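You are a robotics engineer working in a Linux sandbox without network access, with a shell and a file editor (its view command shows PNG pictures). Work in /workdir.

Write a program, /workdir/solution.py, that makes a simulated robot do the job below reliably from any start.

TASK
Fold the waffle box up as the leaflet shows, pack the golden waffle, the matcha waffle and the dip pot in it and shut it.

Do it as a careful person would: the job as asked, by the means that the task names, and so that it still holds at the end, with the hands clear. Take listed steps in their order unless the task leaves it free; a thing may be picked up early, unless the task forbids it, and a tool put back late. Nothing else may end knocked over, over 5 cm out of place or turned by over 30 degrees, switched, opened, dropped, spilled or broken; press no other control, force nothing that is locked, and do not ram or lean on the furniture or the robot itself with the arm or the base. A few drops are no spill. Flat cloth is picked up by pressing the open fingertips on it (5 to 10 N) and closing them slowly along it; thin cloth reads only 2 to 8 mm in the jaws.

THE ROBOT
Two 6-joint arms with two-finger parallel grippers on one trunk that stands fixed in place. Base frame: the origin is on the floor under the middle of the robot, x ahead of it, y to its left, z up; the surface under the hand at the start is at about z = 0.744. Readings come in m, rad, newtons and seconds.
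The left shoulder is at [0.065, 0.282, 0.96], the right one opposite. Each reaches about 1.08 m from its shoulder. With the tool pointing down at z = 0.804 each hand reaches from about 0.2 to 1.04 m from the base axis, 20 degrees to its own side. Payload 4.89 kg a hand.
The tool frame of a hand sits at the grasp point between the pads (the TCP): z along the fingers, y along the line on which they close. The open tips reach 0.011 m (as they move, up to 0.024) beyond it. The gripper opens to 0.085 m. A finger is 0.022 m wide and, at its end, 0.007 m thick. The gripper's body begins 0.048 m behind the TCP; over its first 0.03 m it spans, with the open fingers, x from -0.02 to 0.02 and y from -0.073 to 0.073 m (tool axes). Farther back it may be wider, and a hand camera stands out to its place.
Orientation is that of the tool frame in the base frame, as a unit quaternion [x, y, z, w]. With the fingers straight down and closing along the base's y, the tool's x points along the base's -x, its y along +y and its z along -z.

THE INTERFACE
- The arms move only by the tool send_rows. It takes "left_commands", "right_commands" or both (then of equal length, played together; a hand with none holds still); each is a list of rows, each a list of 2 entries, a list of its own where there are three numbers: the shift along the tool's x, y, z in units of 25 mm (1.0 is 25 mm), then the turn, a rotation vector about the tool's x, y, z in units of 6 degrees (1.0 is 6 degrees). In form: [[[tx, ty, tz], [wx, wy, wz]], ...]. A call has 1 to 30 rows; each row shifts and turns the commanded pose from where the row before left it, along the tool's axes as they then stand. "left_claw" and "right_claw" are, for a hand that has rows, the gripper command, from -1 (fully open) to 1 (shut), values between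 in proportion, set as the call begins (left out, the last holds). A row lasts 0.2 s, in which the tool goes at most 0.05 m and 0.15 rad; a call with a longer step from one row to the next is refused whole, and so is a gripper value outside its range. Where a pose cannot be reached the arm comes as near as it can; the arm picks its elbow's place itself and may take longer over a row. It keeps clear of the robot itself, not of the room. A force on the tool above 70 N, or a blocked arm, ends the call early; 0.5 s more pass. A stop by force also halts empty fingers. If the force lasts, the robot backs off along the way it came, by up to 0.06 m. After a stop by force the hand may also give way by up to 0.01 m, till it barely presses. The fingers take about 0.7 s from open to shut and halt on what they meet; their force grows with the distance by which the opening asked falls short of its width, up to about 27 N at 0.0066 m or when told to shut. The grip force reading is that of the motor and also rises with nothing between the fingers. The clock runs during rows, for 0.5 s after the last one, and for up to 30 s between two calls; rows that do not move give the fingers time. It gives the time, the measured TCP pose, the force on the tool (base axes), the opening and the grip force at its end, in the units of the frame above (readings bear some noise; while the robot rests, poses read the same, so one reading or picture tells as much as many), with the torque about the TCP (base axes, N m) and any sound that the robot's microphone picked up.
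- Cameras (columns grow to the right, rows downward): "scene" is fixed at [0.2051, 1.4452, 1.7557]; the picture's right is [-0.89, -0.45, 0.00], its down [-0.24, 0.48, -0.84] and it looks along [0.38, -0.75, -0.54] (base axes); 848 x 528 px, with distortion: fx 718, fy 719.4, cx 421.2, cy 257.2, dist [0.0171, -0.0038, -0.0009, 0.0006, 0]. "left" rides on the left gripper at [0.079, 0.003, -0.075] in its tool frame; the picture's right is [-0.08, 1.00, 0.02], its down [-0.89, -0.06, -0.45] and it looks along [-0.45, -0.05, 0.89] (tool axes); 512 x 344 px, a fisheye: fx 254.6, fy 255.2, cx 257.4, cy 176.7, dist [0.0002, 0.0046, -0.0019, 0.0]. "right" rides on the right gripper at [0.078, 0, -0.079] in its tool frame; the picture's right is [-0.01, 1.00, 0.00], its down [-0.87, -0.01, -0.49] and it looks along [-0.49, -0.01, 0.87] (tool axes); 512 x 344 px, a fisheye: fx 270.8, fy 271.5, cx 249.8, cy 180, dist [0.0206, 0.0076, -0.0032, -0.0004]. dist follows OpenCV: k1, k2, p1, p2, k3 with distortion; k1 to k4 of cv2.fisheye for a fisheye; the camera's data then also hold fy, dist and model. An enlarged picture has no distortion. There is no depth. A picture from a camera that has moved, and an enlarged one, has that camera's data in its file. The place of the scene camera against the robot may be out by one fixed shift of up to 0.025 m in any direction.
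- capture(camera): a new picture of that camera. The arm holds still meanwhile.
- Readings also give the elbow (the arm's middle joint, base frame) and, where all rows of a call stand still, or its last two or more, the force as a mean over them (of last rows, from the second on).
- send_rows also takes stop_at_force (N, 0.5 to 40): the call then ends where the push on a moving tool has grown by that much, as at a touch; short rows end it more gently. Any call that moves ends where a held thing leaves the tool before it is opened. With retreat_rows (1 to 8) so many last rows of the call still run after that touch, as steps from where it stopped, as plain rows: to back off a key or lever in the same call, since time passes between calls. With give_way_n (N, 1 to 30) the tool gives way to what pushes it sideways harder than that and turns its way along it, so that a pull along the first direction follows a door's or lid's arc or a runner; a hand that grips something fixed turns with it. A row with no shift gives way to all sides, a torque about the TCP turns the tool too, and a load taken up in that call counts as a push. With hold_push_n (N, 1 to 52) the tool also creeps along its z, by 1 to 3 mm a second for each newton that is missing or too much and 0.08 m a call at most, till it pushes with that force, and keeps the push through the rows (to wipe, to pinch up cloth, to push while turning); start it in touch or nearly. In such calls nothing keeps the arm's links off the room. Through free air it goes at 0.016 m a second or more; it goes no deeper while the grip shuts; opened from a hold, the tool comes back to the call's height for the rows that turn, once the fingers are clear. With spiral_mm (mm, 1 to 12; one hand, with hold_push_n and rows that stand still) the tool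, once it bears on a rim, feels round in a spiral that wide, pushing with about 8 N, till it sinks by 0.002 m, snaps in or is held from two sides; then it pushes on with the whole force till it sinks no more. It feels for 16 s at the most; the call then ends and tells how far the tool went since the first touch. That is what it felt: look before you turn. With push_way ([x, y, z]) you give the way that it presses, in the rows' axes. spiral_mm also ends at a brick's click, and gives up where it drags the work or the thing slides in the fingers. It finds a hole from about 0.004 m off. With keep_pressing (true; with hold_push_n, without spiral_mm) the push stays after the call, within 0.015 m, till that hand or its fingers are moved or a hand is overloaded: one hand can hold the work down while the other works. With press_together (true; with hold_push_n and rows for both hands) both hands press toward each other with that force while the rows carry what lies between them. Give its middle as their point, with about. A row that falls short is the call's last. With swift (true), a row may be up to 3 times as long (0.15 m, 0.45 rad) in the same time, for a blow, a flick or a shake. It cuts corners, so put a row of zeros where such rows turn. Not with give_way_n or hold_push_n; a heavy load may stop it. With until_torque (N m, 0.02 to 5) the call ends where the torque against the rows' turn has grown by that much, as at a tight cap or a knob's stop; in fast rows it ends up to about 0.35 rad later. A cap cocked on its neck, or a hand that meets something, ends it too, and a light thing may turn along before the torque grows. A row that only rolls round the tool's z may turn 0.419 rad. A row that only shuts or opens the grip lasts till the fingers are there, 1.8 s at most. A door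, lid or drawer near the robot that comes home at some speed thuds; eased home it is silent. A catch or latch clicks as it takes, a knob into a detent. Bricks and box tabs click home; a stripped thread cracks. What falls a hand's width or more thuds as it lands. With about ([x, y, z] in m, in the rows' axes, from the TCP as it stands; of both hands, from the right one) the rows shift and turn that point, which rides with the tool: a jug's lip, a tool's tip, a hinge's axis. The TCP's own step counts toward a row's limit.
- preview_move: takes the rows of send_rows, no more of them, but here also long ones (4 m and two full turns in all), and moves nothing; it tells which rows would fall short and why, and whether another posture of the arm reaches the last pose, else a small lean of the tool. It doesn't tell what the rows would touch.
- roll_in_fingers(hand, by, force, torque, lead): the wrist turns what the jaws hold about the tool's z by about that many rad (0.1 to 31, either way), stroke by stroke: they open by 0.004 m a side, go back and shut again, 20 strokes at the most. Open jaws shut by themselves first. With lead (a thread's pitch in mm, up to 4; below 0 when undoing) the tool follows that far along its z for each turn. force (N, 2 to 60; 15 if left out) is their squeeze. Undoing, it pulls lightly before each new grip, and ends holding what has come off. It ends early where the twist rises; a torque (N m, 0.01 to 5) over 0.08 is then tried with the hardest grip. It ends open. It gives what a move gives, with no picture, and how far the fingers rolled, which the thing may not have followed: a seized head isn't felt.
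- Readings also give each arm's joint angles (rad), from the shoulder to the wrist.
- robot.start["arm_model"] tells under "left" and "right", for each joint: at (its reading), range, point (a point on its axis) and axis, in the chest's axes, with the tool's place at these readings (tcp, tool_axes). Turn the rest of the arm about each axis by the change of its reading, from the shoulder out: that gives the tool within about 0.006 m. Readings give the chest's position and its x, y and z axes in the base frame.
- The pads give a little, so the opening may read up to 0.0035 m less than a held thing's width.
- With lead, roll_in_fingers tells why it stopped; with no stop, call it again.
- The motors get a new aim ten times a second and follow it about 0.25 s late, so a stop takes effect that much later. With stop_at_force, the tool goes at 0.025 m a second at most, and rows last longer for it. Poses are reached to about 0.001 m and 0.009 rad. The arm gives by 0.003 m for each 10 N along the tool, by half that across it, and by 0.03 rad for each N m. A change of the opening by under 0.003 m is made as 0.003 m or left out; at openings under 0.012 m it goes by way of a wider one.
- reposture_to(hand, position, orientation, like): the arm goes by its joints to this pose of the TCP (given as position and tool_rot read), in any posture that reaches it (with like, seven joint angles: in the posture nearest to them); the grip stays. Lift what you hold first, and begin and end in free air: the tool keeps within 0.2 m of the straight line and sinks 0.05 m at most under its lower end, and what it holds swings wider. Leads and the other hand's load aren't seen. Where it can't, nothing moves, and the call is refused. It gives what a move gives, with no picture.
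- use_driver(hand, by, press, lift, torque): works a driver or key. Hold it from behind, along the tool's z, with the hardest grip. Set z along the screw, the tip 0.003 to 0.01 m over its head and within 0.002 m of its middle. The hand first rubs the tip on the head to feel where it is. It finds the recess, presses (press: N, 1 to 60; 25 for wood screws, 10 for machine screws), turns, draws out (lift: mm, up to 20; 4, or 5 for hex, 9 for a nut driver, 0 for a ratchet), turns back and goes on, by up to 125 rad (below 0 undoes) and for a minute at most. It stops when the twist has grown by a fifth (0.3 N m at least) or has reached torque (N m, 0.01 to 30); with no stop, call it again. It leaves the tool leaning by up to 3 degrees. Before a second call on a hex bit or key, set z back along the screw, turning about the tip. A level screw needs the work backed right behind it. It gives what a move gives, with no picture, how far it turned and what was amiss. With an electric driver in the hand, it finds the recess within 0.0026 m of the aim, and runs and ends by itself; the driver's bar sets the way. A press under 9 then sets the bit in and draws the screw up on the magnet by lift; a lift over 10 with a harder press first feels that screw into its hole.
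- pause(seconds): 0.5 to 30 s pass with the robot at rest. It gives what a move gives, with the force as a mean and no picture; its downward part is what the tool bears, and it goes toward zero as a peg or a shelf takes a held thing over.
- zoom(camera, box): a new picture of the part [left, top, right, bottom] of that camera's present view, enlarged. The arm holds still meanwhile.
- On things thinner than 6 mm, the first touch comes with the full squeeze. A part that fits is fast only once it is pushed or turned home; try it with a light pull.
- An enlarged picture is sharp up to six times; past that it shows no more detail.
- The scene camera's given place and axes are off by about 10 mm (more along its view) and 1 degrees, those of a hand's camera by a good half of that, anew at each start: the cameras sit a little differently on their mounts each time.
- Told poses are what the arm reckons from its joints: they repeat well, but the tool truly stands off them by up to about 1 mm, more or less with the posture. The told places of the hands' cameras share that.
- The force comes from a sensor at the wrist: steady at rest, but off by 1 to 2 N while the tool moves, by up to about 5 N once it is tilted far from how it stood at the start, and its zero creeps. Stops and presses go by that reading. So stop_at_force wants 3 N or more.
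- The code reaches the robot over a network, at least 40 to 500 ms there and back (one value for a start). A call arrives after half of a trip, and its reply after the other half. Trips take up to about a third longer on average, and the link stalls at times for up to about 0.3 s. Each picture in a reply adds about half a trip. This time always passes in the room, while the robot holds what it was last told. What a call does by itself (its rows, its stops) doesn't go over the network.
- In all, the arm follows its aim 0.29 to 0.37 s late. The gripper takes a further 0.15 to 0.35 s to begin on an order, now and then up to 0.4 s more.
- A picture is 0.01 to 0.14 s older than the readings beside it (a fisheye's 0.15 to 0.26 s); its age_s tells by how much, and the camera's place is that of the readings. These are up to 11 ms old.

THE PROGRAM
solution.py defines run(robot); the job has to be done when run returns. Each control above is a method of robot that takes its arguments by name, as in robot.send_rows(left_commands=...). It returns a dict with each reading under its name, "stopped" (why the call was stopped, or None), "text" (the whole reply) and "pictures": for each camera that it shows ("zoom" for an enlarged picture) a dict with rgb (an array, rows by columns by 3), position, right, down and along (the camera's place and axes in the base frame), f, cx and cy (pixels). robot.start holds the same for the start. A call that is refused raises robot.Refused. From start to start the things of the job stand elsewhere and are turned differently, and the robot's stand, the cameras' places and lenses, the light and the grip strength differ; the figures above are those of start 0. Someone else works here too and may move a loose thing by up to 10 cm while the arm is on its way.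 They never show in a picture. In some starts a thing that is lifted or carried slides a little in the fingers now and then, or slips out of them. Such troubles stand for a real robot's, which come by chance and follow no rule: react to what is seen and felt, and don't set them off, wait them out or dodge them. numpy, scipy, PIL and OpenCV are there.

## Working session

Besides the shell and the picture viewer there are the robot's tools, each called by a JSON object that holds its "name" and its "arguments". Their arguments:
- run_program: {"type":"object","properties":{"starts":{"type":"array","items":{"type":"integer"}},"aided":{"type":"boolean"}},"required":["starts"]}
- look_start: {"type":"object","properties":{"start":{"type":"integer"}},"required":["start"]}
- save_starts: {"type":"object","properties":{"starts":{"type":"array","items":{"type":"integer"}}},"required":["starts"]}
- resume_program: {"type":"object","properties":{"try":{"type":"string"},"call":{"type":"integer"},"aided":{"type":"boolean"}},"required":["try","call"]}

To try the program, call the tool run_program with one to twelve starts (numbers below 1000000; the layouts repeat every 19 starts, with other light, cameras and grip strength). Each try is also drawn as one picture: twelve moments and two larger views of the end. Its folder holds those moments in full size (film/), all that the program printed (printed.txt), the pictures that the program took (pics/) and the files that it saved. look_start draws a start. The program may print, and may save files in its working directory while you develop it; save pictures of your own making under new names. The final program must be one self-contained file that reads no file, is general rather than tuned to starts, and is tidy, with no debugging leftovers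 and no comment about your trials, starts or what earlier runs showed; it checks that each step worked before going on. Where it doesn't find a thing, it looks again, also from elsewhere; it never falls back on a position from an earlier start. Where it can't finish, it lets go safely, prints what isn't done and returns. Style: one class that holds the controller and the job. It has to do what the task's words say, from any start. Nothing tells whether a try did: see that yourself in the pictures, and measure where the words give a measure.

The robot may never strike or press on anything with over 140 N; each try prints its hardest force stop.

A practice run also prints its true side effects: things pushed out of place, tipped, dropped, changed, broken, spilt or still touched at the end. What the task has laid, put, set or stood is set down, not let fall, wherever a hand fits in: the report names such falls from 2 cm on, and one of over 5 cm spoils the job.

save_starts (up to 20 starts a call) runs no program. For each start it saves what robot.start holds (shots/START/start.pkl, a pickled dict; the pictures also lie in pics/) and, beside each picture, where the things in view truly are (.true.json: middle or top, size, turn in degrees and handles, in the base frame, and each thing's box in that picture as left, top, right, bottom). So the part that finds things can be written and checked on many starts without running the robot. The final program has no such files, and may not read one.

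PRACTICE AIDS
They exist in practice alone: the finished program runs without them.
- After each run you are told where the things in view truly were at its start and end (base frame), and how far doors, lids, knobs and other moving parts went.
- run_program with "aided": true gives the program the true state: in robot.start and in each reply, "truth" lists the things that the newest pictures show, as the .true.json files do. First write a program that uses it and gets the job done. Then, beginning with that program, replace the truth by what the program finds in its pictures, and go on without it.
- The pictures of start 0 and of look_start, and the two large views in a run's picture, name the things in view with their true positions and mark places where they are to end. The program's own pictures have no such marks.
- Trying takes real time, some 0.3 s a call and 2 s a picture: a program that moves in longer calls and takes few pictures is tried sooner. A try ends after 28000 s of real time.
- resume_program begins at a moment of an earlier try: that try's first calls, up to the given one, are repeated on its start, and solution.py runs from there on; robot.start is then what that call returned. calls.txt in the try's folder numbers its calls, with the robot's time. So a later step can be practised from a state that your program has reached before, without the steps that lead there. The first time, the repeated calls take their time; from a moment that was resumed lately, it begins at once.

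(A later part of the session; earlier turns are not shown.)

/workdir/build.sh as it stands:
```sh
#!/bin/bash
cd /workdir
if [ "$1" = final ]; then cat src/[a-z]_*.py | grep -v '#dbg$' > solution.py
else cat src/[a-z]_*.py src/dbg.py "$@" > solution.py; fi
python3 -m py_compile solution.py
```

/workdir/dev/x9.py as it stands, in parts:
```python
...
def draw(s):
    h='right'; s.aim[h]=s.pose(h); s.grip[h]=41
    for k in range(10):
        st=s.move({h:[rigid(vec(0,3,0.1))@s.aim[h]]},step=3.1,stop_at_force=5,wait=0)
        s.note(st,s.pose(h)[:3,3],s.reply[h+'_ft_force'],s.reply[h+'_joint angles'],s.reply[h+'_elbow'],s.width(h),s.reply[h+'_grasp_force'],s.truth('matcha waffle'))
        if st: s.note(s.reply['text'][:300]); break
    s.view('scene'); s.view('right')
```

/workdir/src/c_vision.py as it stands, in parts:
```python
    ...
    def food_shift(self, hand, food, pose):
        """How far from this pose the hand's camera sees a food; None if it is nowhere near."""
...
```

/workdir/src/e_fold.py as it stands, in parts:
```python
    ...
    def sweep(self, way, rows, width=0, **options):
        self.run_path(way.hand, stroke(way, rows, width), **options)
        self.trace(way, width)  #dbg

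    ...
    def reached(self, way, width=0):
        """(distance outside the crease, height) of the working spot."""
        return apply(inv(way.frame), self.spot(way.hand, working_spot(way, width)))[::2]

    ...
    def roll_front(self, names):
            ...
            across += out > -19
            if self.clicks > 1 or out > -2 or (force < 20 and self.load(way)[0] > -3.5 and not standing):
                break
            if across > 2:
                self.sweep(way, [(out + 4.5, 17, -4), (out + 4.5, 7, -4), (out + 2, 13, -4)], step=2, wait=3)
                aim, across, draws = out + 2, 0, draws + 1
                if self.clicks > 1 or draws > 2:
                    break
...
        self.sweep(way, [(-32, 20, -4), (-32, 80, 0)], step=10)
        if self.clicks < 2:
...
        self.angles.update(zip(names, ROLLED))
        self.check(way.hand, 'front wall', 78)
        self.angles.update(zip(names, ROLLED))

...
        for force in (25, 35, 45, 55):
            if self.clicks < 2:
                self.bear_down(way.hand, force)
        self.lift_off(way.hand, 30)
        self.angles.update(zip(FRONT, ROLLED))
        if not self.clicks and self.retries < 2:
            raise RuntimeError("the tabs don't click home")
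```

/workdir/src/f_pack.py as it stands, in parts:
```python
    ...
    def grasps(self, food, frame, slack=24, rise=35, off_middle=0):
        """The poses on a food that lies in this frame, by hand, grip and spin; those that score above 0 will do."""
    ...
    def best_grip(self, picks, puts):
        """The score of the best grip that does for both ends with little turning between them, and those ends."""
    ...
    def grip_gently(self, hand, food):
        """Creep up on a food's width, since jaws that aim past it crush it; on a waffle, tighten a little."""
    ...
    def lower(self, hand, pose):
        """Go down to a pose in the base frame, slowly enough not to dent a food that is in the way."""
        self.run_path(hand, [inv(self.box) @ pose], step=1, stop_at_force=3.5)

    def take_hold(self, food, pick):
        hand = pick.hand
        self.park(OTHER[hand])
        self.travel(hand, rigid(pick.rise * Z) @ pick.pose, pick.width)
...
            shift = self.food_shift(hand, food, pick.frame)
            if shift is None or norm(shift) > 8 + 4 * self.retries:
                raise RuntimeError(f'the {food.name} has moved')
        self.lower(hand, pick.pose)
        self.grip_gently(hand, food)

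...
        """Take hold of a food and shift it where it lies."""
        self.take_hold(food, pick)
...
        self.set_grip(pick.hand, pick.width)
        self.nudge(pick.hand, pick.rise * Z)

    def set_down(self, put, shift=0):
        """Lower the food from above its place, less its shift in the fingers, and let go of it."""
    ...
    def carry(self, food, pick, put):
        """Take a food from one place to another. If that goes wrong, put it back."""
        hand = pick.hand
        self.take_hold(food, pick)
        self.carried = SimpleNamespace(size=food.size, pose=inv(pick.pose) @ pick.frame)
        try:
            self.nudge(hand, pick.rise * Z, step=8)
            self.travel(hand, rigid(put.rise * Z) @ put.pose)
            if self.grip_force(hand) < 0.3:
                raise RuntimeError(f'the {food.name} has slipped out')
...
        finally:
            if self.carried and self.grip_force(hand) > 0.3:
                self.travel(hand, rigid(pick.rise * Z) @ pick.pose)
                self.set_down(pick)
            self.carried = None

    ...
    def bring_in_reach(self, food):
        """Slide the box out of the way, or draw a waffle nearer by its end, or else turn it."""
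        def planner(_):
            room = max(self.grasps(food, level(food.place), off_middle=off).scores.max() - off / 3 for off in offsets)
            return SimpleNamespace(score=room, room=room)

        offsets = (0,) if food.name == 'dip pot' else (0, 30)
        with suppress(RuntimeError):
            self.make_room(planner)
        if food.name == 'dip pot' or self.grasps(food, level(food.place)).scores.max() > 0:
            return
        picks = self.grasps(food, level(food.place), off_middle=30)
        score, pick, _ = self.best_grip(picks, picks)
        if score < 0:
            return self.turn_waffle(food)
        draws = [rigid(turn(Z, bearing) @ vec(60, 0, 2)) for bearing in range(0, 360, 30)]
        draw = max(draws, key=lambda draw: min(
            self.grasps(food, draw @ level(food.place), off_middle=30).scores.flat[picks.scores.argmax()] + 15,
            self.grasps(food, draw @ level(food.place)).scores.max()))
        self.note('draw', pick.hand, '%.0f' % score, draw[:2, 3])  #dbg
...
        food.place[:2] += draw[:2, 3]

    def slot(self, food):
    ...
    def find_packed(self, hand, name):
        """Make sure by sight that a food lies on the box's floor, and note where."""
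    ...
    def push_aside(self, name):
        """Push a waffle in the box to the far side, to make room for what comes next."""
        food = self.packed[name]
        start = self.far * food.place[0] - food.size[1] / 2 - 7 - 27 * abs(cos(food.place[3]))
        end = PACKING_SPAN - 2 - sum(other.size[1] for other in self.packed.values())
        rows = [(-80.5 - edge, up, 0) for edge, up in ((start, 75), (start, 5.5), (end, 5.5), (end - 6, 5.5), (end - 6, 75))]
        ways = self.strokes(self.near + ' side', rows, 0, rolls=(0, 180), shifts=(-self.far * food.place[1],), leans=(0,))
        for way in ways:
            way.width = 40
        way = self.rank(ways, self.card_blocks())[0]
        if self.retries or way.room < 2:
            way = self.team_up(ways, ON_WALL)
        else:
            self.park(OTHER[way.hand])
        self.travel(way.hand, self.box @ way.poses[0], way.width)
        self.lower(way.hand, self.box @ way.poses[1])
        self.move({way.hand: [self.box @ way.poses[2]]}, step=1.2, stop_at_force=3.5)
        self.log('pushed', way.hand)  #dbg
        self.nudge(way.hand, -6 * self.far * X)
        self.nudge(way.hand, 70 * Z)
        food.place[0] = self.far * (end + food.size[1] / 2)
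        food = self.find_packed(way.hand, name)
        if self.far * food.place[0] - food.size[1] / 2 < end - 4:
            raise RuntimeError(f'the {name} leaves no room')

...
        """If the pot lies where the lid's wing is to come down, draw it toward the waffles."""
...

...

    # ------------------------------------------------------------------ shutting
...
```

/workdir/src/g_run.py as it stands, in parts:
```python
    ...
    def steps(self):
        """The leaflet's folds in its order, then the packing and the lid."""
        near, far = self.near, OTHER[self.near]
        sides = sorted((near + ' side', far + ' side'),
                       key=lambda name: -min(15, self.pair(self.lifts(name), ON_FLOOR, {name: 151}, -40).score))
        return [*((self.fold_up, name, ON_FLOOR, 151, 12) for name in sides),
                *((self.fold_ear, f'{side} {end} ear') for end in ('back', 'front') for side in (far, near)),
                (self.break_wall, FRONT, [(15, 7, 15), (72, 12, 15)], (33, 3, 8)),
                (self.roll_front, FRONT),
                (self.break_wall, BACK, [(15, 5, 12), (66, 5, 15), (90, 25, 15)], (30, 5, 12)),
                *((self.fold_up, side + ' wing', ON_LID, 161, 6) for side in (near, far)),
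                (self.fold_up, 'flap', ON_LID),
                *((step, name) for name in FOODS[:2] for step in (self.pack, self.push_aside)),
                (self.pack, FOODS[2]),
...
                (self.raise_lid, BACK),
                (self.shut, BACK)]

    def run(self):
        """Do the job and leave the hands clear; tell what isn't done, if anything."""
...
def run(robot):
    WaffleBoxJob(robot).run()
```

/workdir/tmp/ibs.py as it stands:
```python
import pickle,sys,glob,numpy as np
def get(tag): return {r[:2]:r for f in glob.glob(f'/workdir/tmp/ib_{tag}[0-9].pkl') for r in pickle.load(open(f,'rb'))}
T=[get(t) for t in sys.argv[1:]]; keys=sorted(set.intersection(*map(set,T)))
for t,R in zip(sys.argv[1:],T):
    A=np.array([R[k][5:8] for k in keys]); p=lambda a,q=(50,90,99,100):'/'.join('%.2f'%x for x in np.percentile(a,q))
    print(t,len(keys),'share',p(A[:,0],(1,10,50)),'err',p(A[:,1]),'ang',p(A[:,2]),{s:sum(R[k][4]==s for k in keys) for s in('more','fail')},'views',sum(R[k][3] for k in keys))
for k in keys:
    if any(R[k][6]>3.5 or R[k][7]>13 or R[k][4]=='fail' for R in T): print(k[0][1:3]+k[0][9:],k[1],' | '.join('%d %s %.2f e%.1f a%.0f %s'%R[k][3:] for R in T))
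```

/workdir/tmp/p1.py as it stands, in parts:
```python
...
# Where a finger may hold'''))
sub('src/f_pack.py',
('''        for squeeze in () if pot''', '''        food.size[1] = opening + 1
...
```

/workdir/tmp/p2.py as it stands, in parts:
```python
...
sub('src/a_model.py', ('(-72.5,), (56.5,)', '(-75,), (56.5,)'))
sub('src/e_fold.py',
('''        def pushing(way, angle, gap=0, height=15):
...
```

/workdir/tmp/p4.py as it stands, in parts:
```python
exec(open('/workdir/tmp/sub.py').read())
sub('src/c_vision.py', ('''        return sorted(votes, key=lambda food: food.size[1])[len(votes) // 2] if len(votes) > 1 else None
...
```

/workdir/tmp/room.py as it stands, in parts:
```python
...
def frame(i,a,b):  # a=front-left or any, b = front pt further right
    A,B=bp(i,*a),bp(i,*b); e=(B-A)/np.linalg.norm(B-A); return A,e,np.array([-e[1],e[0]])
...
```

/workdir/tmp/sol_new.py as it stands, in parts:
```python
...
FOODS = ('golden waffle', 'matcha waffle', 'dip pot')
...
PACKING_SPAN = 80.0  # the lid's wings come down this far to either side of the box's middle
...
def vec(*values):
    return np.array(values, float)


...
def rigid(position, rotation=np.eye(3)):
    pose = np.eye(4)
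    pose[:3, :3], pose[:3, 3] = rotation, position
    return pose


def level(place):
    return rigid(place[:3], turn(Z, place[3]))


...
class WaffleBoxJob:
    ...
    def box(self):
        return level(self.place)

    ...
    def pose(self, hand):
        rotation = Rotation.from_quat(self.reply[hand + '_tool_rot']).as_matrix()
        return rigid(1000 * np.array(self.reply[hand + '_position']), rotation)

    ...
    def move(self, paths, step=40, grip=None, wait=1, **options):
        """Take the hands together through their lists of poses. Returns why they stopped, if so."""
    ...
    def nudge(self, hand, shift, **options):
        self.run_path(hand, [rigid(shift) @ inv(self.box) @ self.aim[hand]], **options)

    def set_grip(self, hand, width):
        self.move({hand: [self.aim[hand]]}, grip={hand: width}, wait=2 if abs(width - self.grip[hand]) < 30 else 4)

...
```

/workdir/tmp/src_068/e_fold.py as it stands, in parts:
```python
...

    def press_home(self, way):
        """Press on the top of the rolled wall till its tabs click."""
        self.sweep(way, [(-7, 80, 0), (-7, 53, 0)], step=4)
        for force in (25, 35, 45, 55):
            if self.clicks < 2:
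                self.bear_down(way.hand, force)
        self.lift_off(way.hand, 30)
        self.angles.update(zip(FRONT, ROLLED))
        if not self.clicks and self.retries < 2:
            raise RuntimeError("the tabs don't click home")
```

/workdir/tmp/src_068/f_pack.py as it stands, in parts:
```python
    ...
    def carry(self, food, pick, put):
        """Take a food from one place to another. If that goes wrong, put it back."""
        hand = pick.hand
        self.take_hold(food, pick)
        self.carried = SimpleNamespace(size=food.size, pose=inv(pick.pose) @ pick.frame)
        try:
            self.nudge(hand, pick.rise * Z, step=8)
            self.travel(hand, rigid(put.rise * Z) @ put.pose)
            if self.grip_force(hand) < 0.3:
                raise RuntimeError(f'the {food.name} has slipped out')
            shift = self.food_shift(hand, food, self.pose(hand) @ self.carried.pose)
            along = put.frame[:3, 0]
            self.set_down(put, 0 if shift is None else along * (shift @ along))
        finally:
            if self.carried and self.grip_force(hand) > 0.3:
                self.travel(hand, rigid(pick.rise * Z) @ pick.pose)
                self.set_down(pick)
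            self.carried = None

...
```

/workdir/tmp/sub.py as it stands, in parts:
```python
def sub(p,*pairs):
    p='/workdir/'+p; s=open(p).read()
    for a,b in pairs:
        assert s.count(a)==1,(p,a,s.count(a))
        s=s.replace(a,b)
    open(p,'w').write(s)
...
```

```bash
cd /workdir && python3 - <<'EOF'
exec(open('/workdir/tmp/sub.py').read())
sub('src/e_fold.py',
("""        self.sweep(way, [(-32, 20, -4), (-32, 80, 0)], step=10)
        if self.clicks < 2:
            self.press_home(way)
""","""        out = np.clip(self.reached(way)[0] + 11, -8, 0)
        self.sweep(way, [(-32, 20, -4), (-32, 80, 0)], step=10)
        if self.clicks < 2:
            self.press_home(way, out)
"""),
('''    def press_home(self, way):
        """Press on the top of the rolled wall till its tabs click."""
        self.sweep(way, [(-7, 80, 0), (-7, 53, 0)], step=4)
''','''    def press_home(self, way, out):
        """Press on the top of the rolled wall, this far outside its crease, till its tabs click."""
        self.sweep(way, [(out, 80, 0), (out, 49.5, 0)], step=4)
'''))
sub('src/f_pack.py',
("""        shift = self.food_shift(hand, food, pick.frame)
        if shift is None or norm(shift) > 8 + 4 * self.retries:
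            raise RuntimeError(f'the {food.name} has moved')
        self.lower(hand, pick.pose)
        self.grip_gently(hand, food)
""","""        if food.name not in self.packed:
            shift = self.food_shift(hand, food, pick.frame)
            if shift is None or norm(shift) > 8 + 4 * self.retries:
                raise RuntimeError(f'the {food.name} has moved')
        self.lower(hand, pick.pose)
        self.grip_gently(hand, food)

    def drag(self, food, pick, shift):
        \"\"\"Take hold of a food and shift it where it lies.\"\"\"
        self.take_hold(food, pick)
        self.move({pick.hand: [rigid(shift) @ pick.pose]}, step=2, stop_at_force=4)
        self.set_grip(pick.hand, pick.width)
        self.nudge(pick.hand, pick.rise * Z)
"""),
("""            shift = self.food_shift(hand, food, self.pose(hand) @ self.carried.pose)
            along = put.frame[:3, 0]
            self.set_down(put, 0 if shift is None else along * (shift @ along))
""","""            shift = None if food.name == 'dip pot' else self.food_shift(hand, food, self.pose(hand) @ self.carried.pose)
            slid = 0 if shift is None else shift @ put.frame[:3, 0]
            self.set_down(put, put.frame[:3, 0] * slid * (abs(slid) > 6))
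"""),
("""        self.take_hold(food, pick)
        self.move({pick.hand: [draw @ pick.pose]}, step=3, stop_at_force=5)
        self.set_grip(pick.hand, pick.width)
        self.nudge(pick.hand, pick.rise * Z)
        food.place[:2] += draw[:2, 3]
""","""        self.drag(food, pick, draw[:3, 3])
        food.place[:2] += draw[:2, 3]
"""),
("""            raise RuntimeError(f'the {name} leaves no room')
""","""            raise RuntimeError(f'the {name} leaves no room')

    def draw_in(self, name):
        \"\"\"If the pot lies where the lid's wing is to come down, draw it toward the waffles.\"\"\"
        def excess(food):
            return abs(food.place[0]) + food.size[1] / 2 - PACKING_SPAN

        food, allowed = self.packed[name], 2 + 3 * self.retries
        if excess(food) > allowed:
            picks = self.grasps(food, self.box @ level(food.place), 12, 70)
            _, pick, _ = self.best_grip(picks, picks)
            self.drag(food, pick, (excess(food) + 2) * self.far * self.box[:3, 0] + Z)
            if excess(self.find_packed(pick.hand, name)) > allowed:
                raise RuntimeError(f'the {name} is in the way of the lid')
"""))
sub('src/g_run.py',("""                (self.pack, FOODS[2]),
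""","""                (self.pack, FOODS[2]),
                (self.draw_in, FOODS[2]),
"""))
EOF
cat dev/x7.py resume.sh; grep -n ' view ' runs/068_start101/log.txt | sed -n 72,80p | paste -sd' '; python3 tmp/ibs.py old new
```

```text
def trial(s):
    global VERBOSE; VERBOSE = True
    s.clicks = 2; s.carried = None; s.packed = {}
    for n, f in s.foods.items(): f.name = n
    for step in s.steps()[12:]:
        s.attempt(*step)
    s.back_off(); s.inspect('left')
#!/bin/bash
# usage: resume.sh run view dev/file.py ; prints the call to resume from
cd /workdir; python3 tmp/embed.py $1 $2 && ./build.sh tmp/state.py "${@:3}"
346:1778 view 72 right 349:1856 view 73 right 352:1883 view 74 right 354:1890 view 75 right 356:1894 view 76 right 357:1903 view 77 right 363:1922 view 78 left 365:1934 view 79 left 369:1983 view 80 left
old 521 share 0.46/0.55/0.68 err 0.98/2.00/3.49/10.18 ang 1.43/4.33/12.09/80.22 {'more': 42, 'fail': 0} views 709
new 521 share 0.46/0.55/0.69 err 0.99/2.05/3.54/4.39 ang 1.46/4.37/12.58/80.22 {'more': 45, 'fail': 0} views 703
67100 82 2 ok 0.73 e3.6 a2 lid | 2 ok 0.72 e3.5 a2 lid
67109 40 1 ok 0.61 e3.5 a4 back wall | 1 ok 0.62 e3.5 a4 back wall
67109 50 1 ok 0.63 e4.1 a6 floor | 1 ok 0.62 e4.4 a4 floor
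67110 32 1 ok 0.68 e1.5 a1 right front ear | 1 more 0.72 e1.6 a34 right front ear
67110 38 1 ok 0.66 e3.9 a6 floor | 1 ok 0.70 e3.6 a6 floor
67112 97 2 more 0.38 e2.8 a80 flap | 2 more 0.43 e2.8 a71 flap
67112 99 1 more 0.83 e1.6 a80 flap | 1 more 0.83 e1.6 a80 flap
67112 103 1 more 0.61 e2.2 a20 lid | 1 more 0.62 e2.1 a18 lid
67112 106 2 ok 0.62 e1.7 a2 lid | 2 ok 0.61 e3.6 a2 back wall
67113 58 1 ok 0.64 e7.0 a10 back wall | 1 ok 0.76 e0.7 a2 floor
67113 59 1 ok 0.64 e10.2 a12 back wall | 1 ok 0.81 e0.6 a2 back wall
6797 41 1 ok 0.62 e2.8 a2 back wall | 1 ok 0.53 e3.5 a7 floor
6799 37 2 ok 0.47 e3.4 a1 front wall | 2 ok 0.48 e3.9 a4 front wall
68104 31 2 ok 0.70 e1.3 a29 wall top | 2 ok 0.71 e1.3 a29 wall top
```

```bash
cd /workdir && python3 tmp/ibs.py old new | awk 'NR<3 || /^68/' ; pkill -f tmp/ib.py; cat > dev/x11.py <<'EOF'
def trial(s):
    slot = s.slot
    def bad(food):
        if food.name == 'dip pot' and food.size[1] < 46.5:
            s.note('FORCED pot at wall')
            return s.box @ level(vec(s.far * (food.size[1] / 2 - 86.5), 2, 3, 90))
        return slot(food)
    s.slot = bad
    s.run()
EOF
./build.sh dev/x11.py
```

```text
old 596 share 0.47/0.55/0.68 err 0.98/2.04/3.52/10.18 ang 1.45/4.34/12.72/80.22 {'more': 47, 'fail': 0} views 809
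new 596 share 0.46/0.55/0.69 err 1.00/2.10/3.58/78.03 ang 1.48/4.39/18.81/80.22 {'more': 53, 'fail': 0} views 803
68104 31 2 ok 0.70 e1.3 a29 wall top | 2 ok 0.71 e1.3 a29 wall top
68106 24 1 ok 0.52 e1.0 a0  | 2 more 0.27 e78.0 a0 
68106 40 1 ok 0.58 e2.9 a3 back wall | 1 more 0.58 e9.8 a12 floor
68106 83 2 ok 0.65 e8.1 a2 back wall | 2 ok 0.65 e8.1 a2 back wall
68111 33 1 more 0.74 e1.1 a42 wall top | 1 more 0.76 e1.1 a42 wall top
68111 34 1 ok 0.75 e0.7 a40 wall top | 1 ok 0.74 e0.7 a39 wall top
```

{"name": "run_program", "arguments": {"starts": [134,137,141,135,136,138,140,143,145,148,150,151], "aided": true}}

```text
start 134: the program ran to its end; ended at 1 s after 1 calls; force stops 0; side effects: none; picture: runs/069_start134/film.png
truly, at the start (base frame, m): waffle box middle [0.839, 0.011, 0.742], turned 169.0 degrees; golden waffle middle [0.869, -0.385, 0.75], turned -44.0 degrees; waffle box inside top [0.839, 0.009, 0.744], turned 169.0 degrees; matcha waffle middle [0.648, -0.347, 0.75], turned 113.0 degrees; dip pot middle [0.958, -0.382, 0.753], turned 70.0 degrees; waffle box right front ear middle [0.743, 0.134, 0.742], turned to -0.0 degrees (shut 90.0, open 0.0); waffle box right side middle [0.723, 0.034, 0.742], turned to -0.0 degrees (shut 90.0, open 0.0); waffle box lid flap middle [0.782, -0.278, 0.742], turned to 0.0 degrees (shut 90.0, open 0.0); waffle box right back ear middle [0.704, -0.067, 0.742], turned to 0.0 degrees (shut 90.0, open 0.0); waffle box right lid wing middle [0.695, -0.169, 0.742], turned to 0.0 degrees (shut 90.0, open 0.0); waffle box front wall middle [0.859, 0.112, 0.742], turned to -0.0 degrees (shut 90.0, open 0.0); waffle box wall top middle [0.865, 0.142, 0.742], turned to -0.0 degrees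 (shut 90.0, open 0.0); waffle box inner wall middle [0.87, 0.171, 0.742], turned to -0.0 degrees (shut 90.0, open 0.0); waffle box lid middle [0.8, -0.186, 0.742], turned to 0.0 degrees (shut 90.0, open 0.0); waffle box back wall middle [0.819, -0.09, 0.742], turned to -0.0 degrees (shut 90.0, open 0.0)
truly, at the end (base frame, m): waffle box middle [0.839, 0.011, 0.742], turned 169.0 degrees; golden waffle middle [0.869, -0.385, 0.75], turned -44.0 degrees; waffle box inside top [0.839, 0.009, 0.744], turned 169.0 degrees; matcha waffle middle [0.648, -0.347, 0.75], turned 113.0 degrees; dip pot middle [0.958, -0.382, 0.753], turned 70.0 degrees; waffle box right front ear middle [0.743, 0.134, 0.742], turned to -0.0 degrees (shut 90.0, open 0.0); waffle box right side middle [0.723, 0.034, 0.742], turned to -0.0 degrees (shut 90.0, open 0.0); waffle box lid flap middle [0.782, -0.278, 0.742], turned to 0.0 degrees (shut 90.0, open 0.0); waffle box right back ear middle [0.704, -0.067, 0.742], turned to 0.0 degrees (shut 90.0, open 0.0); waffle box right lid wing middle [0.695, -0.169, 0.742], turned to 0.0 degrees (shut 90.0, open 0.0); waffle box front wall middle [0.859, 0.112, 0.742], turned to -0.0 degrees (shut 90.0, open 0.0); waffle box wall top middle [0.865, 0.142, 0.742], turned to -0.0 degrees (shut 90.0, open 0.0); waffle box inner wall middle [0.87, 0.171, 0.742], turned to -0.0 degrees (shut 90.0, open 0.0); waffle box lid middle [0.8, -0.186, 0.742], turned to 0.0 degrees (shut 90.0, open 0.0); waffle box back wall middle [0.819, -0.09, 0.742], turned to -0.0 degrees (shut 90.0, open 0.0)
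truly, parts that move: waffle box right front ear turns from 90 (shut) to 0 (open) degrees: -0 at the start, -0 to -0 on the way, -0 at the end; waffle box right side turns from 90 (shut) to 0 (open) degrees: -0 at the start, -0 to -0 on the way, -0 at the end; waffle box lid flap turns from 90 (shut) to 0 (open) degrees: 0 at the start, 0 to 0 on the way, 0 at the end; waffle box right back ear turns from 90 (shut) to 0 (open) degrees: 0 at the start, 0 to 0 on the way, 0 at the end; waffle box right lid wing turns from 90 (shut) to 0 (open) degrees: 0 at the start, 0 to 0 on the way, 0 at the end; waffle box front wall turns from 90 (shut) to 0 (open) degrees: -0 at the start, -0 to -0 on the way, -0 at the end; waffle box wall top turns from 90 (shut) to 0 (open) degrees: -0 at the start, -0 to -0 on the way, -0 at the end; waffle box inner wall turns from 90 (shut) to 0 (open) degrees: -0 at the start, -0 to -0 on the way, -0 at the end

start 137: the program ran to its end; ended at 0 s after 1 calls; force stops 0; side effects: none; picture: runs/069_start137/film.png
truly, at the start (base frame, m): waffle box middle [0.775, 0.021, 0.743], turned -175.0 degrees; golden waffle middle [0.71, -0.399, 0.752], turned -164.0 degrees; waffle box inside top [0.775, 0.019, 0.744], turned -175.0 degrees; matcha waffle middle [0.868, -0.502, 0.752], turned 32.0 degrees; dip pot middle [0.893, -0.363, 0.754], turned -135.0 degrees; waffle box right side middle [0.657, 0.01, 0.743], turned to -0.0 degrees (shut 90.0, open 0.0); waffle box right front ear middle [0.647, 0.112, 0.743], turned to -0.0 degrees (shut 90.0, open 0.0); waffle box right back ear middle [0.667, -0.092, 0.743], turned to 0.0 degrees (shut 90.0, open 0.0); waffle box right lid wing middle [0.687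, -0.193, 0.743], turned to 0.0 degrees (shut 90.0, open 0.0); waffle box front wall middle [0.765, 0.124, 0.743], turned to -0.0 degrees (shut 90.0, open 0.0); waffle box lid flap middle [0.803, -0.272, 0.743], turned to 0.0 degrees (shut 90.0, open 0.0); waffle box wall top middle [0.762, 0.154, 0.743], turned to -0.0 degrees (shut 90.0, open 0.0); waffle box inner wall middle [0.759, 0.183, 0.743], turned to -0.0 degrees (shut 90.0, open 0.0); waffle box back wall middle [0.785, -0.082, 0.743], turned to -0.0 degrees (shut 90.0, open 0.0); waffle box lid middle [0.794, -0.179, 0.743], turned to 0.0 degrees (shut 90.0, open 0.0)
truly, at the end (base frame, m): waffle box middle [0.775, 0.021, 0.743], turned -175.0 degrees; golden waffle middle [0.71, -0.399, 0.752], turned -164.0 degrees; waffle box inside top [0.775, 0.019, 0.744], turned -175.0 degrees; matcha waffle middle [0.868, -0.502, 0.752], turned 32.0 degrees; dip pot middle [0.893, -0.363, 0.754], turned -135.0 degrees; waffle box right side middle [0.657, 0.01, 0.743], turned to -0.0 degrees (shut 90.0, open 0.0); waffle box right front ear middle [0.647, 0.112, 0.743], turned to -0.0 degrees (shut 90.0, open 0.0); waffle box right back ear middle [0.667, -0.092, 0.743], turned to 0.0 degrees (shut 90.0, open 0.0); waffle box right lid wing middle [0.687, -0.193, 0.743], turned to 0.0 degrees (shut 90.0, open 0.0); waffle box front wall middle [0.765, 0.124, 0.743], turned to -0.0 degrees (shut 90.0, open 0.0); waffle box lid flap middle [0.803, -0.272, 0.743], turned to 0.0 degrees (shut 90.0, open 0.0); waffle box wall top middle [0.762, 0.154, 0.743], turned to -0.0 degrees (shut 90.0, open 0.0); waffle box inner wall middle [0.759, 0.183, 0.743], turned to -0.0 degrees (shut 90.0, open 0.0); waffle box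 back wall middle [0.785, -0.082, 0.743], turned to -0.0 degrees (shut 90.0, open 0.0); waffle box lid middle [0.794, -0.179, 0.743], turned to 0.0 degrees (shut 90.0, open 0.0)
truly, parts that move: waffle box right side turns from 90 (shut) to 0 (open) degrees: -0 at the start, -0 to -0 on the way, -0 at the end; waffle box right front ear turns from 90 (shut) to 0 (open) degrees: -0 at the start, -0 to -0 on the way, -0 at the end; waffle box right back ear turns from 90 (shut) to 0 (open) degrees: 0 at the start, 0 to 0 on the way, 0 at the end; waffle box right lid wing turns from 90 (shut) to 0 (open) degrees: 0 at the start, 0 to 0 on the way, 0 at the end; waffle box front wall turns from 90 (shut) to 0 (open) degrees: -0 at the start, -0 to -0 on the way, -0 at the end; waffle box lid flap turns from 90 (shut) to 0 (open) degrees: 0 at the start, 0 to 0 on the way, 0 at the end; waffle box wall top turns from 90 (shut) to 0 (open) degrees: -0 at the start, -0 to -0 on the way, -0 at the end; waffle box inner wall turns from 90 (shut) to 0 (open) degrees: -0 at the start, -0 to -0 on the way, -0 at the end

start 141: the program ran to its end; ended at 0 s after 1 calls; force stops 0; side effects: none; picture: runs/069_start141/film.png
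truly, at the start (base frame, m): waffle box middle [0.786, 0.224, 0.746], turned 158.0 degrees; golden waffle middle [0.871, -0.254, 0.755], turned 86.0 degrees; waffle box inside top [0.785, 0.223, 0.748], turned 158.0 degrees; matcha waffle middle [0.767, -0.463, 0.755], turned 103.0 degrees; dip pot middle [0.854, -0.369, 0.757], turned 35.0 degrees; waffle box right lid wing middle [0.61, 0.074, 0.746], turned to 0.0 degrees (shut 90.0, open 0.0); waffle box right back ear middle [0.638, 0.173, 0.746], turned to 0.0 degrees (shut 90.0, open 0.0); waffle box right side middle [0.676, 0.268, 0.746], turned to 0.0 degrees (shut 90.0, open 0.0); waffle box lid middle [0.711, 0.037, 0.746], turned to -0.0 degrees (shut 90.0, open 0.0); waffle box back wall middle [0.747, 0.128, 0.746], turned to -0.0 degrees (shut 90.0, open 0.0); waffle box lid flap middle [0.676, -0.049, 0.746], turned to 0.0 degrees (shut 90.0, open 0.0); waffle box right front ear middle [0.714, 0.363, 0.746], turned to -0.0 degrees (shut 90.0, open 0.0); waffle box left lid wing middle [0.809, -0.006, 0.746], turned to 0.0 degrees (shut 90.0, open 0.0); waffle box left back ear middle [0.857, 0.085, 0.746], turned to 0.0 degrees (shut 90.0, open 0.0); waffle box front wall middle [0.824, 0.32, 0.746], turned to -0.0 degrees (shut 90.0, open 0.0); waffle box left side middle [0.895, 0.18, 0.746], turned to -0.0 degrees (shut 90.0, open 0.0)
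truly, at the end (base frame, m): waffle box middle [0.786, 0.224, 0.746], turned 158.0 degrees; golden waffle middle [0.871, -0.254, 0.755], turned 86.0 degrees; waffle box inside top [0.785, 0.223, 0.748], turned 158.0 degrees; matcha waffle middle [0.767, -0.463, 0.755], turned 103.0 degrees; dip pot middle [0.854, -0.369, 0.757], turned 35.0 degrees; waffle box right lid wing middle [0.61, 0.074, 0.746], turned to 0.0 degrees (shut 90.0, open 0.0); waffle box right back ear middle [0.638, 0.173, 0.746], turned to 0.0 degrees (shut 90.0, open 0.0); waffle box right side middle [0.676, 0.268, 0.746], turned to 0.0 degrees (shut 90.0, open 0.0); waffle box lid middle [0.711, 0.037, 0.746], turned to -0.0 degrees (shut 90.0, open 0.0); waffle box back wall middle [0.747, 0.128, 0.746], turned to -0.0 degrees (shut 90.0, open 0.0); waffle box lid flap middle [0.676, -0.049, 0.746], turned to 0.0 degrees (shut 90.0, open 0.0); waffle box right front ear middle [0.714, 0.363, 0.746], turned to -0.0 degrees (shut 90.0, open 0.0); waffle box left lid wing middle [0.809, -0.006, 0.746], turned to 0.0 degrees (shut 90.0, open 0.0); waffle box left back ear middle [0.857, 0.085, 0.746], turned to 0.0 degrees (shut 90.0, open 0.0); waffle box front wall middle [0.824, 0.32, 0.746], turned to -0.0 degrees (shut 90.0, open 0.0); waffle box left side middle [0.895, 0.18, 0.746], turned to -0.0 degrees (shut 90.0, open 0.0)
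truly, parts that move: waffle box right lid wing turns from 90 (shut) to 0 (open) degrees: 0 at the start, 0 to 0 on the way, 0 at the end; waffle box right back ear turns from 90 (shut) to 0 (open) degrees: 0 at the start, 0 to 0 on the way, 0 at the end; waffle box right side turns from 90 (shut) to 0 (open) degrees: 0 at the start, 0 to 0 on the way, 0 at the end; waffle box lid turns from 90 (shut) to 0 (open) degrees: -0 at the start, -0 to -0 on the way, -0 at the end; waffle box back wall turns from 90 (shut) to 0 (open) degrees: -0 at the start, -0 to -0 on the way, -0 at the end; waffle box lid flap turns from 90 (shut) to 0 (open) degrees: 0 at the start, 0 to 0 on the way, 0 at the end; waffle box right front ear turns from 90 (shut) to 0 (open) degrees: -0 at the start, -0 to -0 on the way, -0 at the end; waffle box left lid wing turns from 90 (shut) to 0 (open) degrees: 0 at the start, 0 to 0 on the way, 0 at the end

start 135: the program ran to its end; ended at 0 s after 1 calls; force stops 0; side effects: none; picture: runs/069_start135/film.png
truly, at the start (base frame, m): waffle box middle [0.812, 0.155, 0.75], turned 7.0 degrees; golden waffle middle [1.043, 0.084, 0.758], turned -103.0 degrees; waffle box inside top [0.812, 0.157, 0.751], turned 7.0 degrees; matcha waffle middle [0.925, -0.134, 0.758], turned -170.0 degrees; dip pot middle [1.045, -0.147, 0.76], turned 116.0 degrees; waffle box left back ear middle [0.683, 0.243, 0.75], turned to 0.0 degrees (shut 90.0, open 0.0); waffle box left lid wing middle [0.681, 0.346, 0.75], turned to 0.0 degrees (shut 90.0, open 0.0); waffle box back wall middle [0.8, 0.258, 0.75], turned to -0.0 degrees (shut 90.0, open 0.0); waffle box lid middle [0.788, 0.355, 0.75], turned to 0.0 degrees (shut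 90.0, open 0.0); waffle box left side middle [0.695, 0.141, 0.75], turned to -0.0 degrees (shut 90.0, open 0.0); waffle box lid flap middle [0.777, 0.448, 0.75], turned to 0.0 degrees (shut 90.0, open 0.0); waffle box right lid wing middle [0.894, 0.371, 0.75], turned to 0.0 degrees (shut 90.0, open 0.0); waffle box right back ear middle [0.917, 0.271, 0.75], turned to 0.0 degrees (shut 90.0, open 0.0); waffle box right side middle [0.929, 0.169, 0.75], turned to -0.0 degrees (shut 90.0, open 0.0); waffle box left front ear middle [0.707, 0.039, 0.75], turned to -0.0 degrees (shut 90.0, open 0.0); waffle box front wall middle [0.824, 0.053, 0.75], turned to -0.0 degrees (shut 90.0, open 0.0)
truly, at the end (base frame, m): waffle box middle [0.812, 0.155, 0.75], turned 7.0 degrees; golden waffle middle [1.043, 0.084, 0.758], turned -103.0 degrees; waffle box inside top [0.812, 0.157, 0.751], turned 7.0 degrees; matcha waffle middle [0.925, -0.134, 0.758], turned -170.0 degrees; dip pot middle [1.045, -0.147, 0.76], turned 116.0 degrees; waffle box left back ear middle [0.683, 0.243, 0.75], turned to 0.0 degrees (shut 90.0, open 0.0); waffle box left lid wing middle [0.681, 0.346, 0.75], turned to 0.0 degrees (shut 90.0, open 0.0); waffle box back wall middle [0.8, 0.258, 0.75], turned to -0.0 degrees (shut 90.0, open 0.0); waffle box lid middle [0.788, 0.355, 0.75], turned to 0.0 degrees (shut 90.0, open 0.0); waffle box left side middle [0.695, 0.141, 0.75], turned to -0.0 degrees (shut 90.0, open 0.0); waffle box lid flap middle [0.777, 0.448, 0.75], turned to 0.0 degrees (shut 90.0, open 0.0); waffle box right lid wing middle [0.894, 0.371, 0.75], turned to 0.0 degrees (shut 90.0, open 0.0); waffle box right back ear middle [0.917, 0.271, 0.75], turned to 0.0 degrees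 (shut 90.0, open 0.0); waffle box right side middle [0.929, 0.169, 0.75], turned to -0.0 degrees (shut 90.0, open 0.0); waffle box left front ear middle [0.707, 0.039, 0.75], turned to -0.0 degrees (shut 90.0, open 0.0); waffle box front wall middle [0.824, 0.053, 0.75], turned to -0.0 degrees (shut 90.0, open 0.0)
truly, parts that move: waffle box left back ear turns from 90 (shut) to 0 (open) degrees: 0 at the start, 0 to 0 on the way, 0 at the end; waffle box left lid wing turns from 90 (shut) to 0 (open) degrees: 0 at the start, 0 to 0 on the way, 0 at the end; waffle box back wall turns from 90 (shut) to 0 (open) degrees: -0 at the start, -0 to -0 on the way, -0 at the end; waffle box lid turns from 90 (shut) to 0 (open) degrees: 0 at the start, 0 to 0 on the way, 0 at the end; waffle box left side turns from 90 (shut) to 0 (open) degrees: -0 at the start, -0 to -0 on the way, -0 at the end; waffle box lid flap turns from 90 (shut) to 0 (open) degrees: 0 at the start, 0 to 0 on the way, 0 at the end; waffle box right lid wing turns from 90 (shut) to 0 (open) degrees: 0 at the start, 0 to 0 on the way, 0 at the end; waffle box right back ear turns from 90 (shut) to 0 (open) degrees: 0 at the start, 0 to 0 on the way, 0 at the end

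start 136: the program ran to its end; ended at 0 s after 1 calls; force stops 0; side effects: none; picture: runs/069_start136/film.png
truly, at the start (base frame, m): waffle box middle [0.778, -0.195, 0.75], turned -24.0 degrees; golden waffle middle [0.896, -0.475, 0.758], turned 78.0 degrees; waffle box inside top [0.778, -0.194, 0.751], turned -24.0 degrees; matcha waffle middle [0.69, -0.541, 0.758], turned 29.0 degrees; dip pot middle [0.605, -0.415, 0.76], turned 6.0 degrees; waffle box left back ear middle [0.713, -0.053, 0.75], turned to 0.0 degrees (shut 90.0, open 0.0); waffle box left side middle [0.67, -0.146, 0.75], turned to -0.0 degrees (shut 90.0, open 0.0); waffle box left lid wing middle [0.765, 0.035, 0.75], turned to 0.0 degrees (shut 90.0, open 0.0); waffle box left front ear middle [0.628, -0.24, 0.75], turned to -0.0 degrees (shut 90.0, open 0.0); waffle box back wall middle [0.82, -0.101, 0.75], turned to -0.0 degrees (shut 90.0, open 0.0); waffle box lid middle [0.861, -0.012, 0.75], turned to 0.0 degrees (shut 90.0, open 0.0); waffle box front wall middle [0.735, -0.289, 0.75], turned to -0.0 degrees (shut 90.0, open 0.0); waffle box wall top middle [0.723, -0.316, 0.75], turned to -0.0 degrees (shut 90.0, open 0.0)
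truly, at the end (base frame, m): waffle box middle [0.778, -0.195, 0.75], turned -24.0 degrees; golden waffle middle [0.896, -0.475, 0.758], turned 78.0 degrees; waffle box inside top [0.778, -0.194, 0.751], turned -24.0 degrees; matcha waffle middle [0.69, -0.541, 0.758], turned 29.0 degrees; dip pot middle [0.605, -0.415, 0.76], turned 6.0 degrees; waffle box left back ear middle [0.713, -0.053, 0.75], turned to 0.0 degrees (shut 90.0, open 0.0); waffle box left side middle [0.67, -0.146, 0.75], turned to -0.0 degrees (shut 90.0, open 0.0); waffle box left lid wing middle [0.765, 0.035, 0.75], turned to 0.0 degrees (shut 90.0, open 0.0); waffle box left front ear middle [0.628, -0.24, 0.75], turned to -0.0 degrees (shut 90.0, open 0.0); waffle box back wall middle [0.82, -0.101, 0.75], turned to -0.0 degrees (shut 90.0, open 0.0); waffle box lid middle [0.861, -0.012, 0.75], turned to 0.0 degrees (shut 90.0, open 0.0); waffle box front wall middle [0.735, -0.289, 0.75], turned to -0.0 degrees (shut 90.0, open 0.0); waffle box wall top middle [0.723, -0.316, 0.75], turned to -0.0 degrees (shut 90.0, open 0.0)
truly, parts that move: waffle box left back ear turns from 90 (shut) to 0 (open) degrees: 0 at the start, 0 to 0 on the way, 0 at the end; waffle box left side turns from 90 (shut) to 0 (open) degrees: -0 at the start, -0 to -0 on the way, -0 at the end; waffle box left lid wing turns from 90 (shut) to 0 (open) degrees: 0 at the start, 0 to 0 on the way, 0 at the end; waffle box left front ear turns from 90 (shut) to 0 (open) degrees: -0 at the start, -0 to -0 on the way, -0 at the end; waffle box back wall turns from 90 (shut) to 0 (open) degrees: -0 at the start, -0 to -0 on the way, -0 at the end; waffle box lid turns from 90 (shut) to 0 (open) degrees: 0 at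 the start, 0 to 0 on the way, 0 at the end; waffle box front wall turns from 90 (shut) to 0 (open) degrees: -0 at the start, -0 to -0 on the way, -0 at the end; waffle box wall top turns from 90 (shut) to 0 (open) degrees: -0 at the start, -0 to -0 on the way, -0 at the end

start 138: the program ran to its end; ended at 0 s after 1 calls; force stops 0; side effects: none; picture: runs/069_start138/film.png
truly, at the start (base frame, m): waffle box middle [0.829, 0.152, 0.736], turned 31.0 degrees; golden waffle middle [0.919, -0.22, 0.743], turned 135.0 degrees; waffle box inside top [0.828, 0.154, 0.737], turned 31.0 degrees; matcha waffle middle [1.05, -0.296, 0.743], turned -68.0 degrees; dip pot middle [0.762, -0.253, 0.746], turned 42.0 degrees; waffle box left lid wing middle [0.633, 0.274, 0.736], turned to 0.0 degrees (shut 90.0, open 0.0); waffle box lid middle [0.727, 0.325, 0.736], turned to 0.0 degrees (shut 90.0, open 0.0); waffle box left back ear middle [0.675, 0.18, 0.736], turned to 0.0 degrees (shut 90.0, open 0.0); waffle box back wall middle [0.776, 0.241, 0.736], turned to -0.0 degrees (shut 90.0, open 0.0); waffle box lid flap middle [0.679, 0.406, 0.736], turned to 0.0 degrees (shut 90.0, open 0.0); waffle box right lid wing middle [0.817, 0.383, 0.736], turned to 0.0 degrees (shut 90.0, open 0.0); waffle box left side middle [0.727, 0.092, 0.736], turned to -0.0 degrees (shut 90.0, open 0.0); waffle box right back ear middle [0.878, 0.3, 0.736], turned to 0.0 degrees (shut 90.0, open 0.0); waffle box right side middle [0.931, 0.212, 0.736], turned to -0.0 degrees (shut 90.0, open 0.0); waffle box left front ear middle [0.779, 0.004, 0.736], turned to -0.0 degrees (shut 90.0, open 0.0); waffle box front wall middle [0.881, 0.063, 0.736],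 turned to -0.0 degrees (shut 90.0, open 0.0)
truly, at the end (base frame, m): waffle box middle [0.829, 0.152, 0.736], turned 31.0 degrees; golden waffle middle [0.919, -0.22, 0.743], turned 135.0 degrees; waffle box inside top [0.828, 0.154, 0.737], turned 31.0 degrees; matcha waffle middle [1.05, -0.296, 0.743], turned -68.0 degrees; dip pot middle [0.762, -0.253, 0.746], turned 42.0 degrees; waffle box left lid wing middle [0.633, 0.274, 0.736], turned to 0.0 degrees (shut 90.0, open 0.0); waffle box lid middle [0.727, 0.325, 0.736], turned to 0.0 degrees (shut 90.0, open 0.0); waffle box left back ear middle [0.675, 0.18, 0.736], turned to 0.0 degrees (shut 90.0, open 0.0); waffle box back wall middle [0.776, 0.241, 0.736], turned to -0.0 degrees (shut 90.0, open 0.0); waffle box lid flap middle [0.679, 0.406, 0.736], turned to 0.0 degrees (shut 90.0, open 0.0); waffle box right lid wing middle [0.817, 0.383, 0.736], turned to 0.0 degrees (shut 90.0, open 0.0); waffle box left side middle [0.727, 0.092, 0.736], turned to -0.0 degrees (shut 90.0, open 0.0); waffle box right back ear middle [0.878, 0.3, 0.736], turned to 0.0 degrees (shut 90.0, open 0.0); waffle box right side middle [0.931, 0.212, 0.736], turned to -0.0 degrees (shut 90.0, open 0.0); waffle box left front ear middle [0.779, 0.004, 0.736], turned to -0.0 degrees (shut 90.0, open 0.0); waffle box front wall middle [0.881, 0.063, 0.736], turned to -0.0 degrees (shut 90.0, open 0.0)
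truly, parts that move: waffle box left lid wing turns from 90 (shut) to 0 (open) degrees: 0 at the start, 0 to 0 on the way, 0 at the end; waffle box lid turns from 90 (shut) to 0 (open) degrees: 0 at the start, 0 to 0 on the way, 0 at the end; waffle box left back ear turns from 90 (shut) to 0 (open) degrees: 0 at the start, 0 to 0 on the way, 0 at the end; waffle box back wall turns from 90 (shut) to 0 (open) degrees: -0 at the start, -0 to -0 on the way, -0 at the end; waffle box lid flap turns from 90 (shut) to 0 (open) degrees: 0 at the start, 0 to 0 on the way, 0 at the end; waffle box right lid wing turns from 90 (shut) to 0 (open) degrees: 0 at the start, 0 to 0 on the way, 0 at the end; waffle box left side turns from 90 (shut) to 0 (open) degrees: -0 at the start, -0 to -0 on the way, -0 at the end; waffle box right back ear turns from 90 (shut) to 0 (open) degrees: 0 at the start, 0 to 0 on the way, 0 at the end

start 140: the program ran to its end; ended at 1 s after 1 calls; force stops 0; side effects: none; picture: runs/069_start140/film.png
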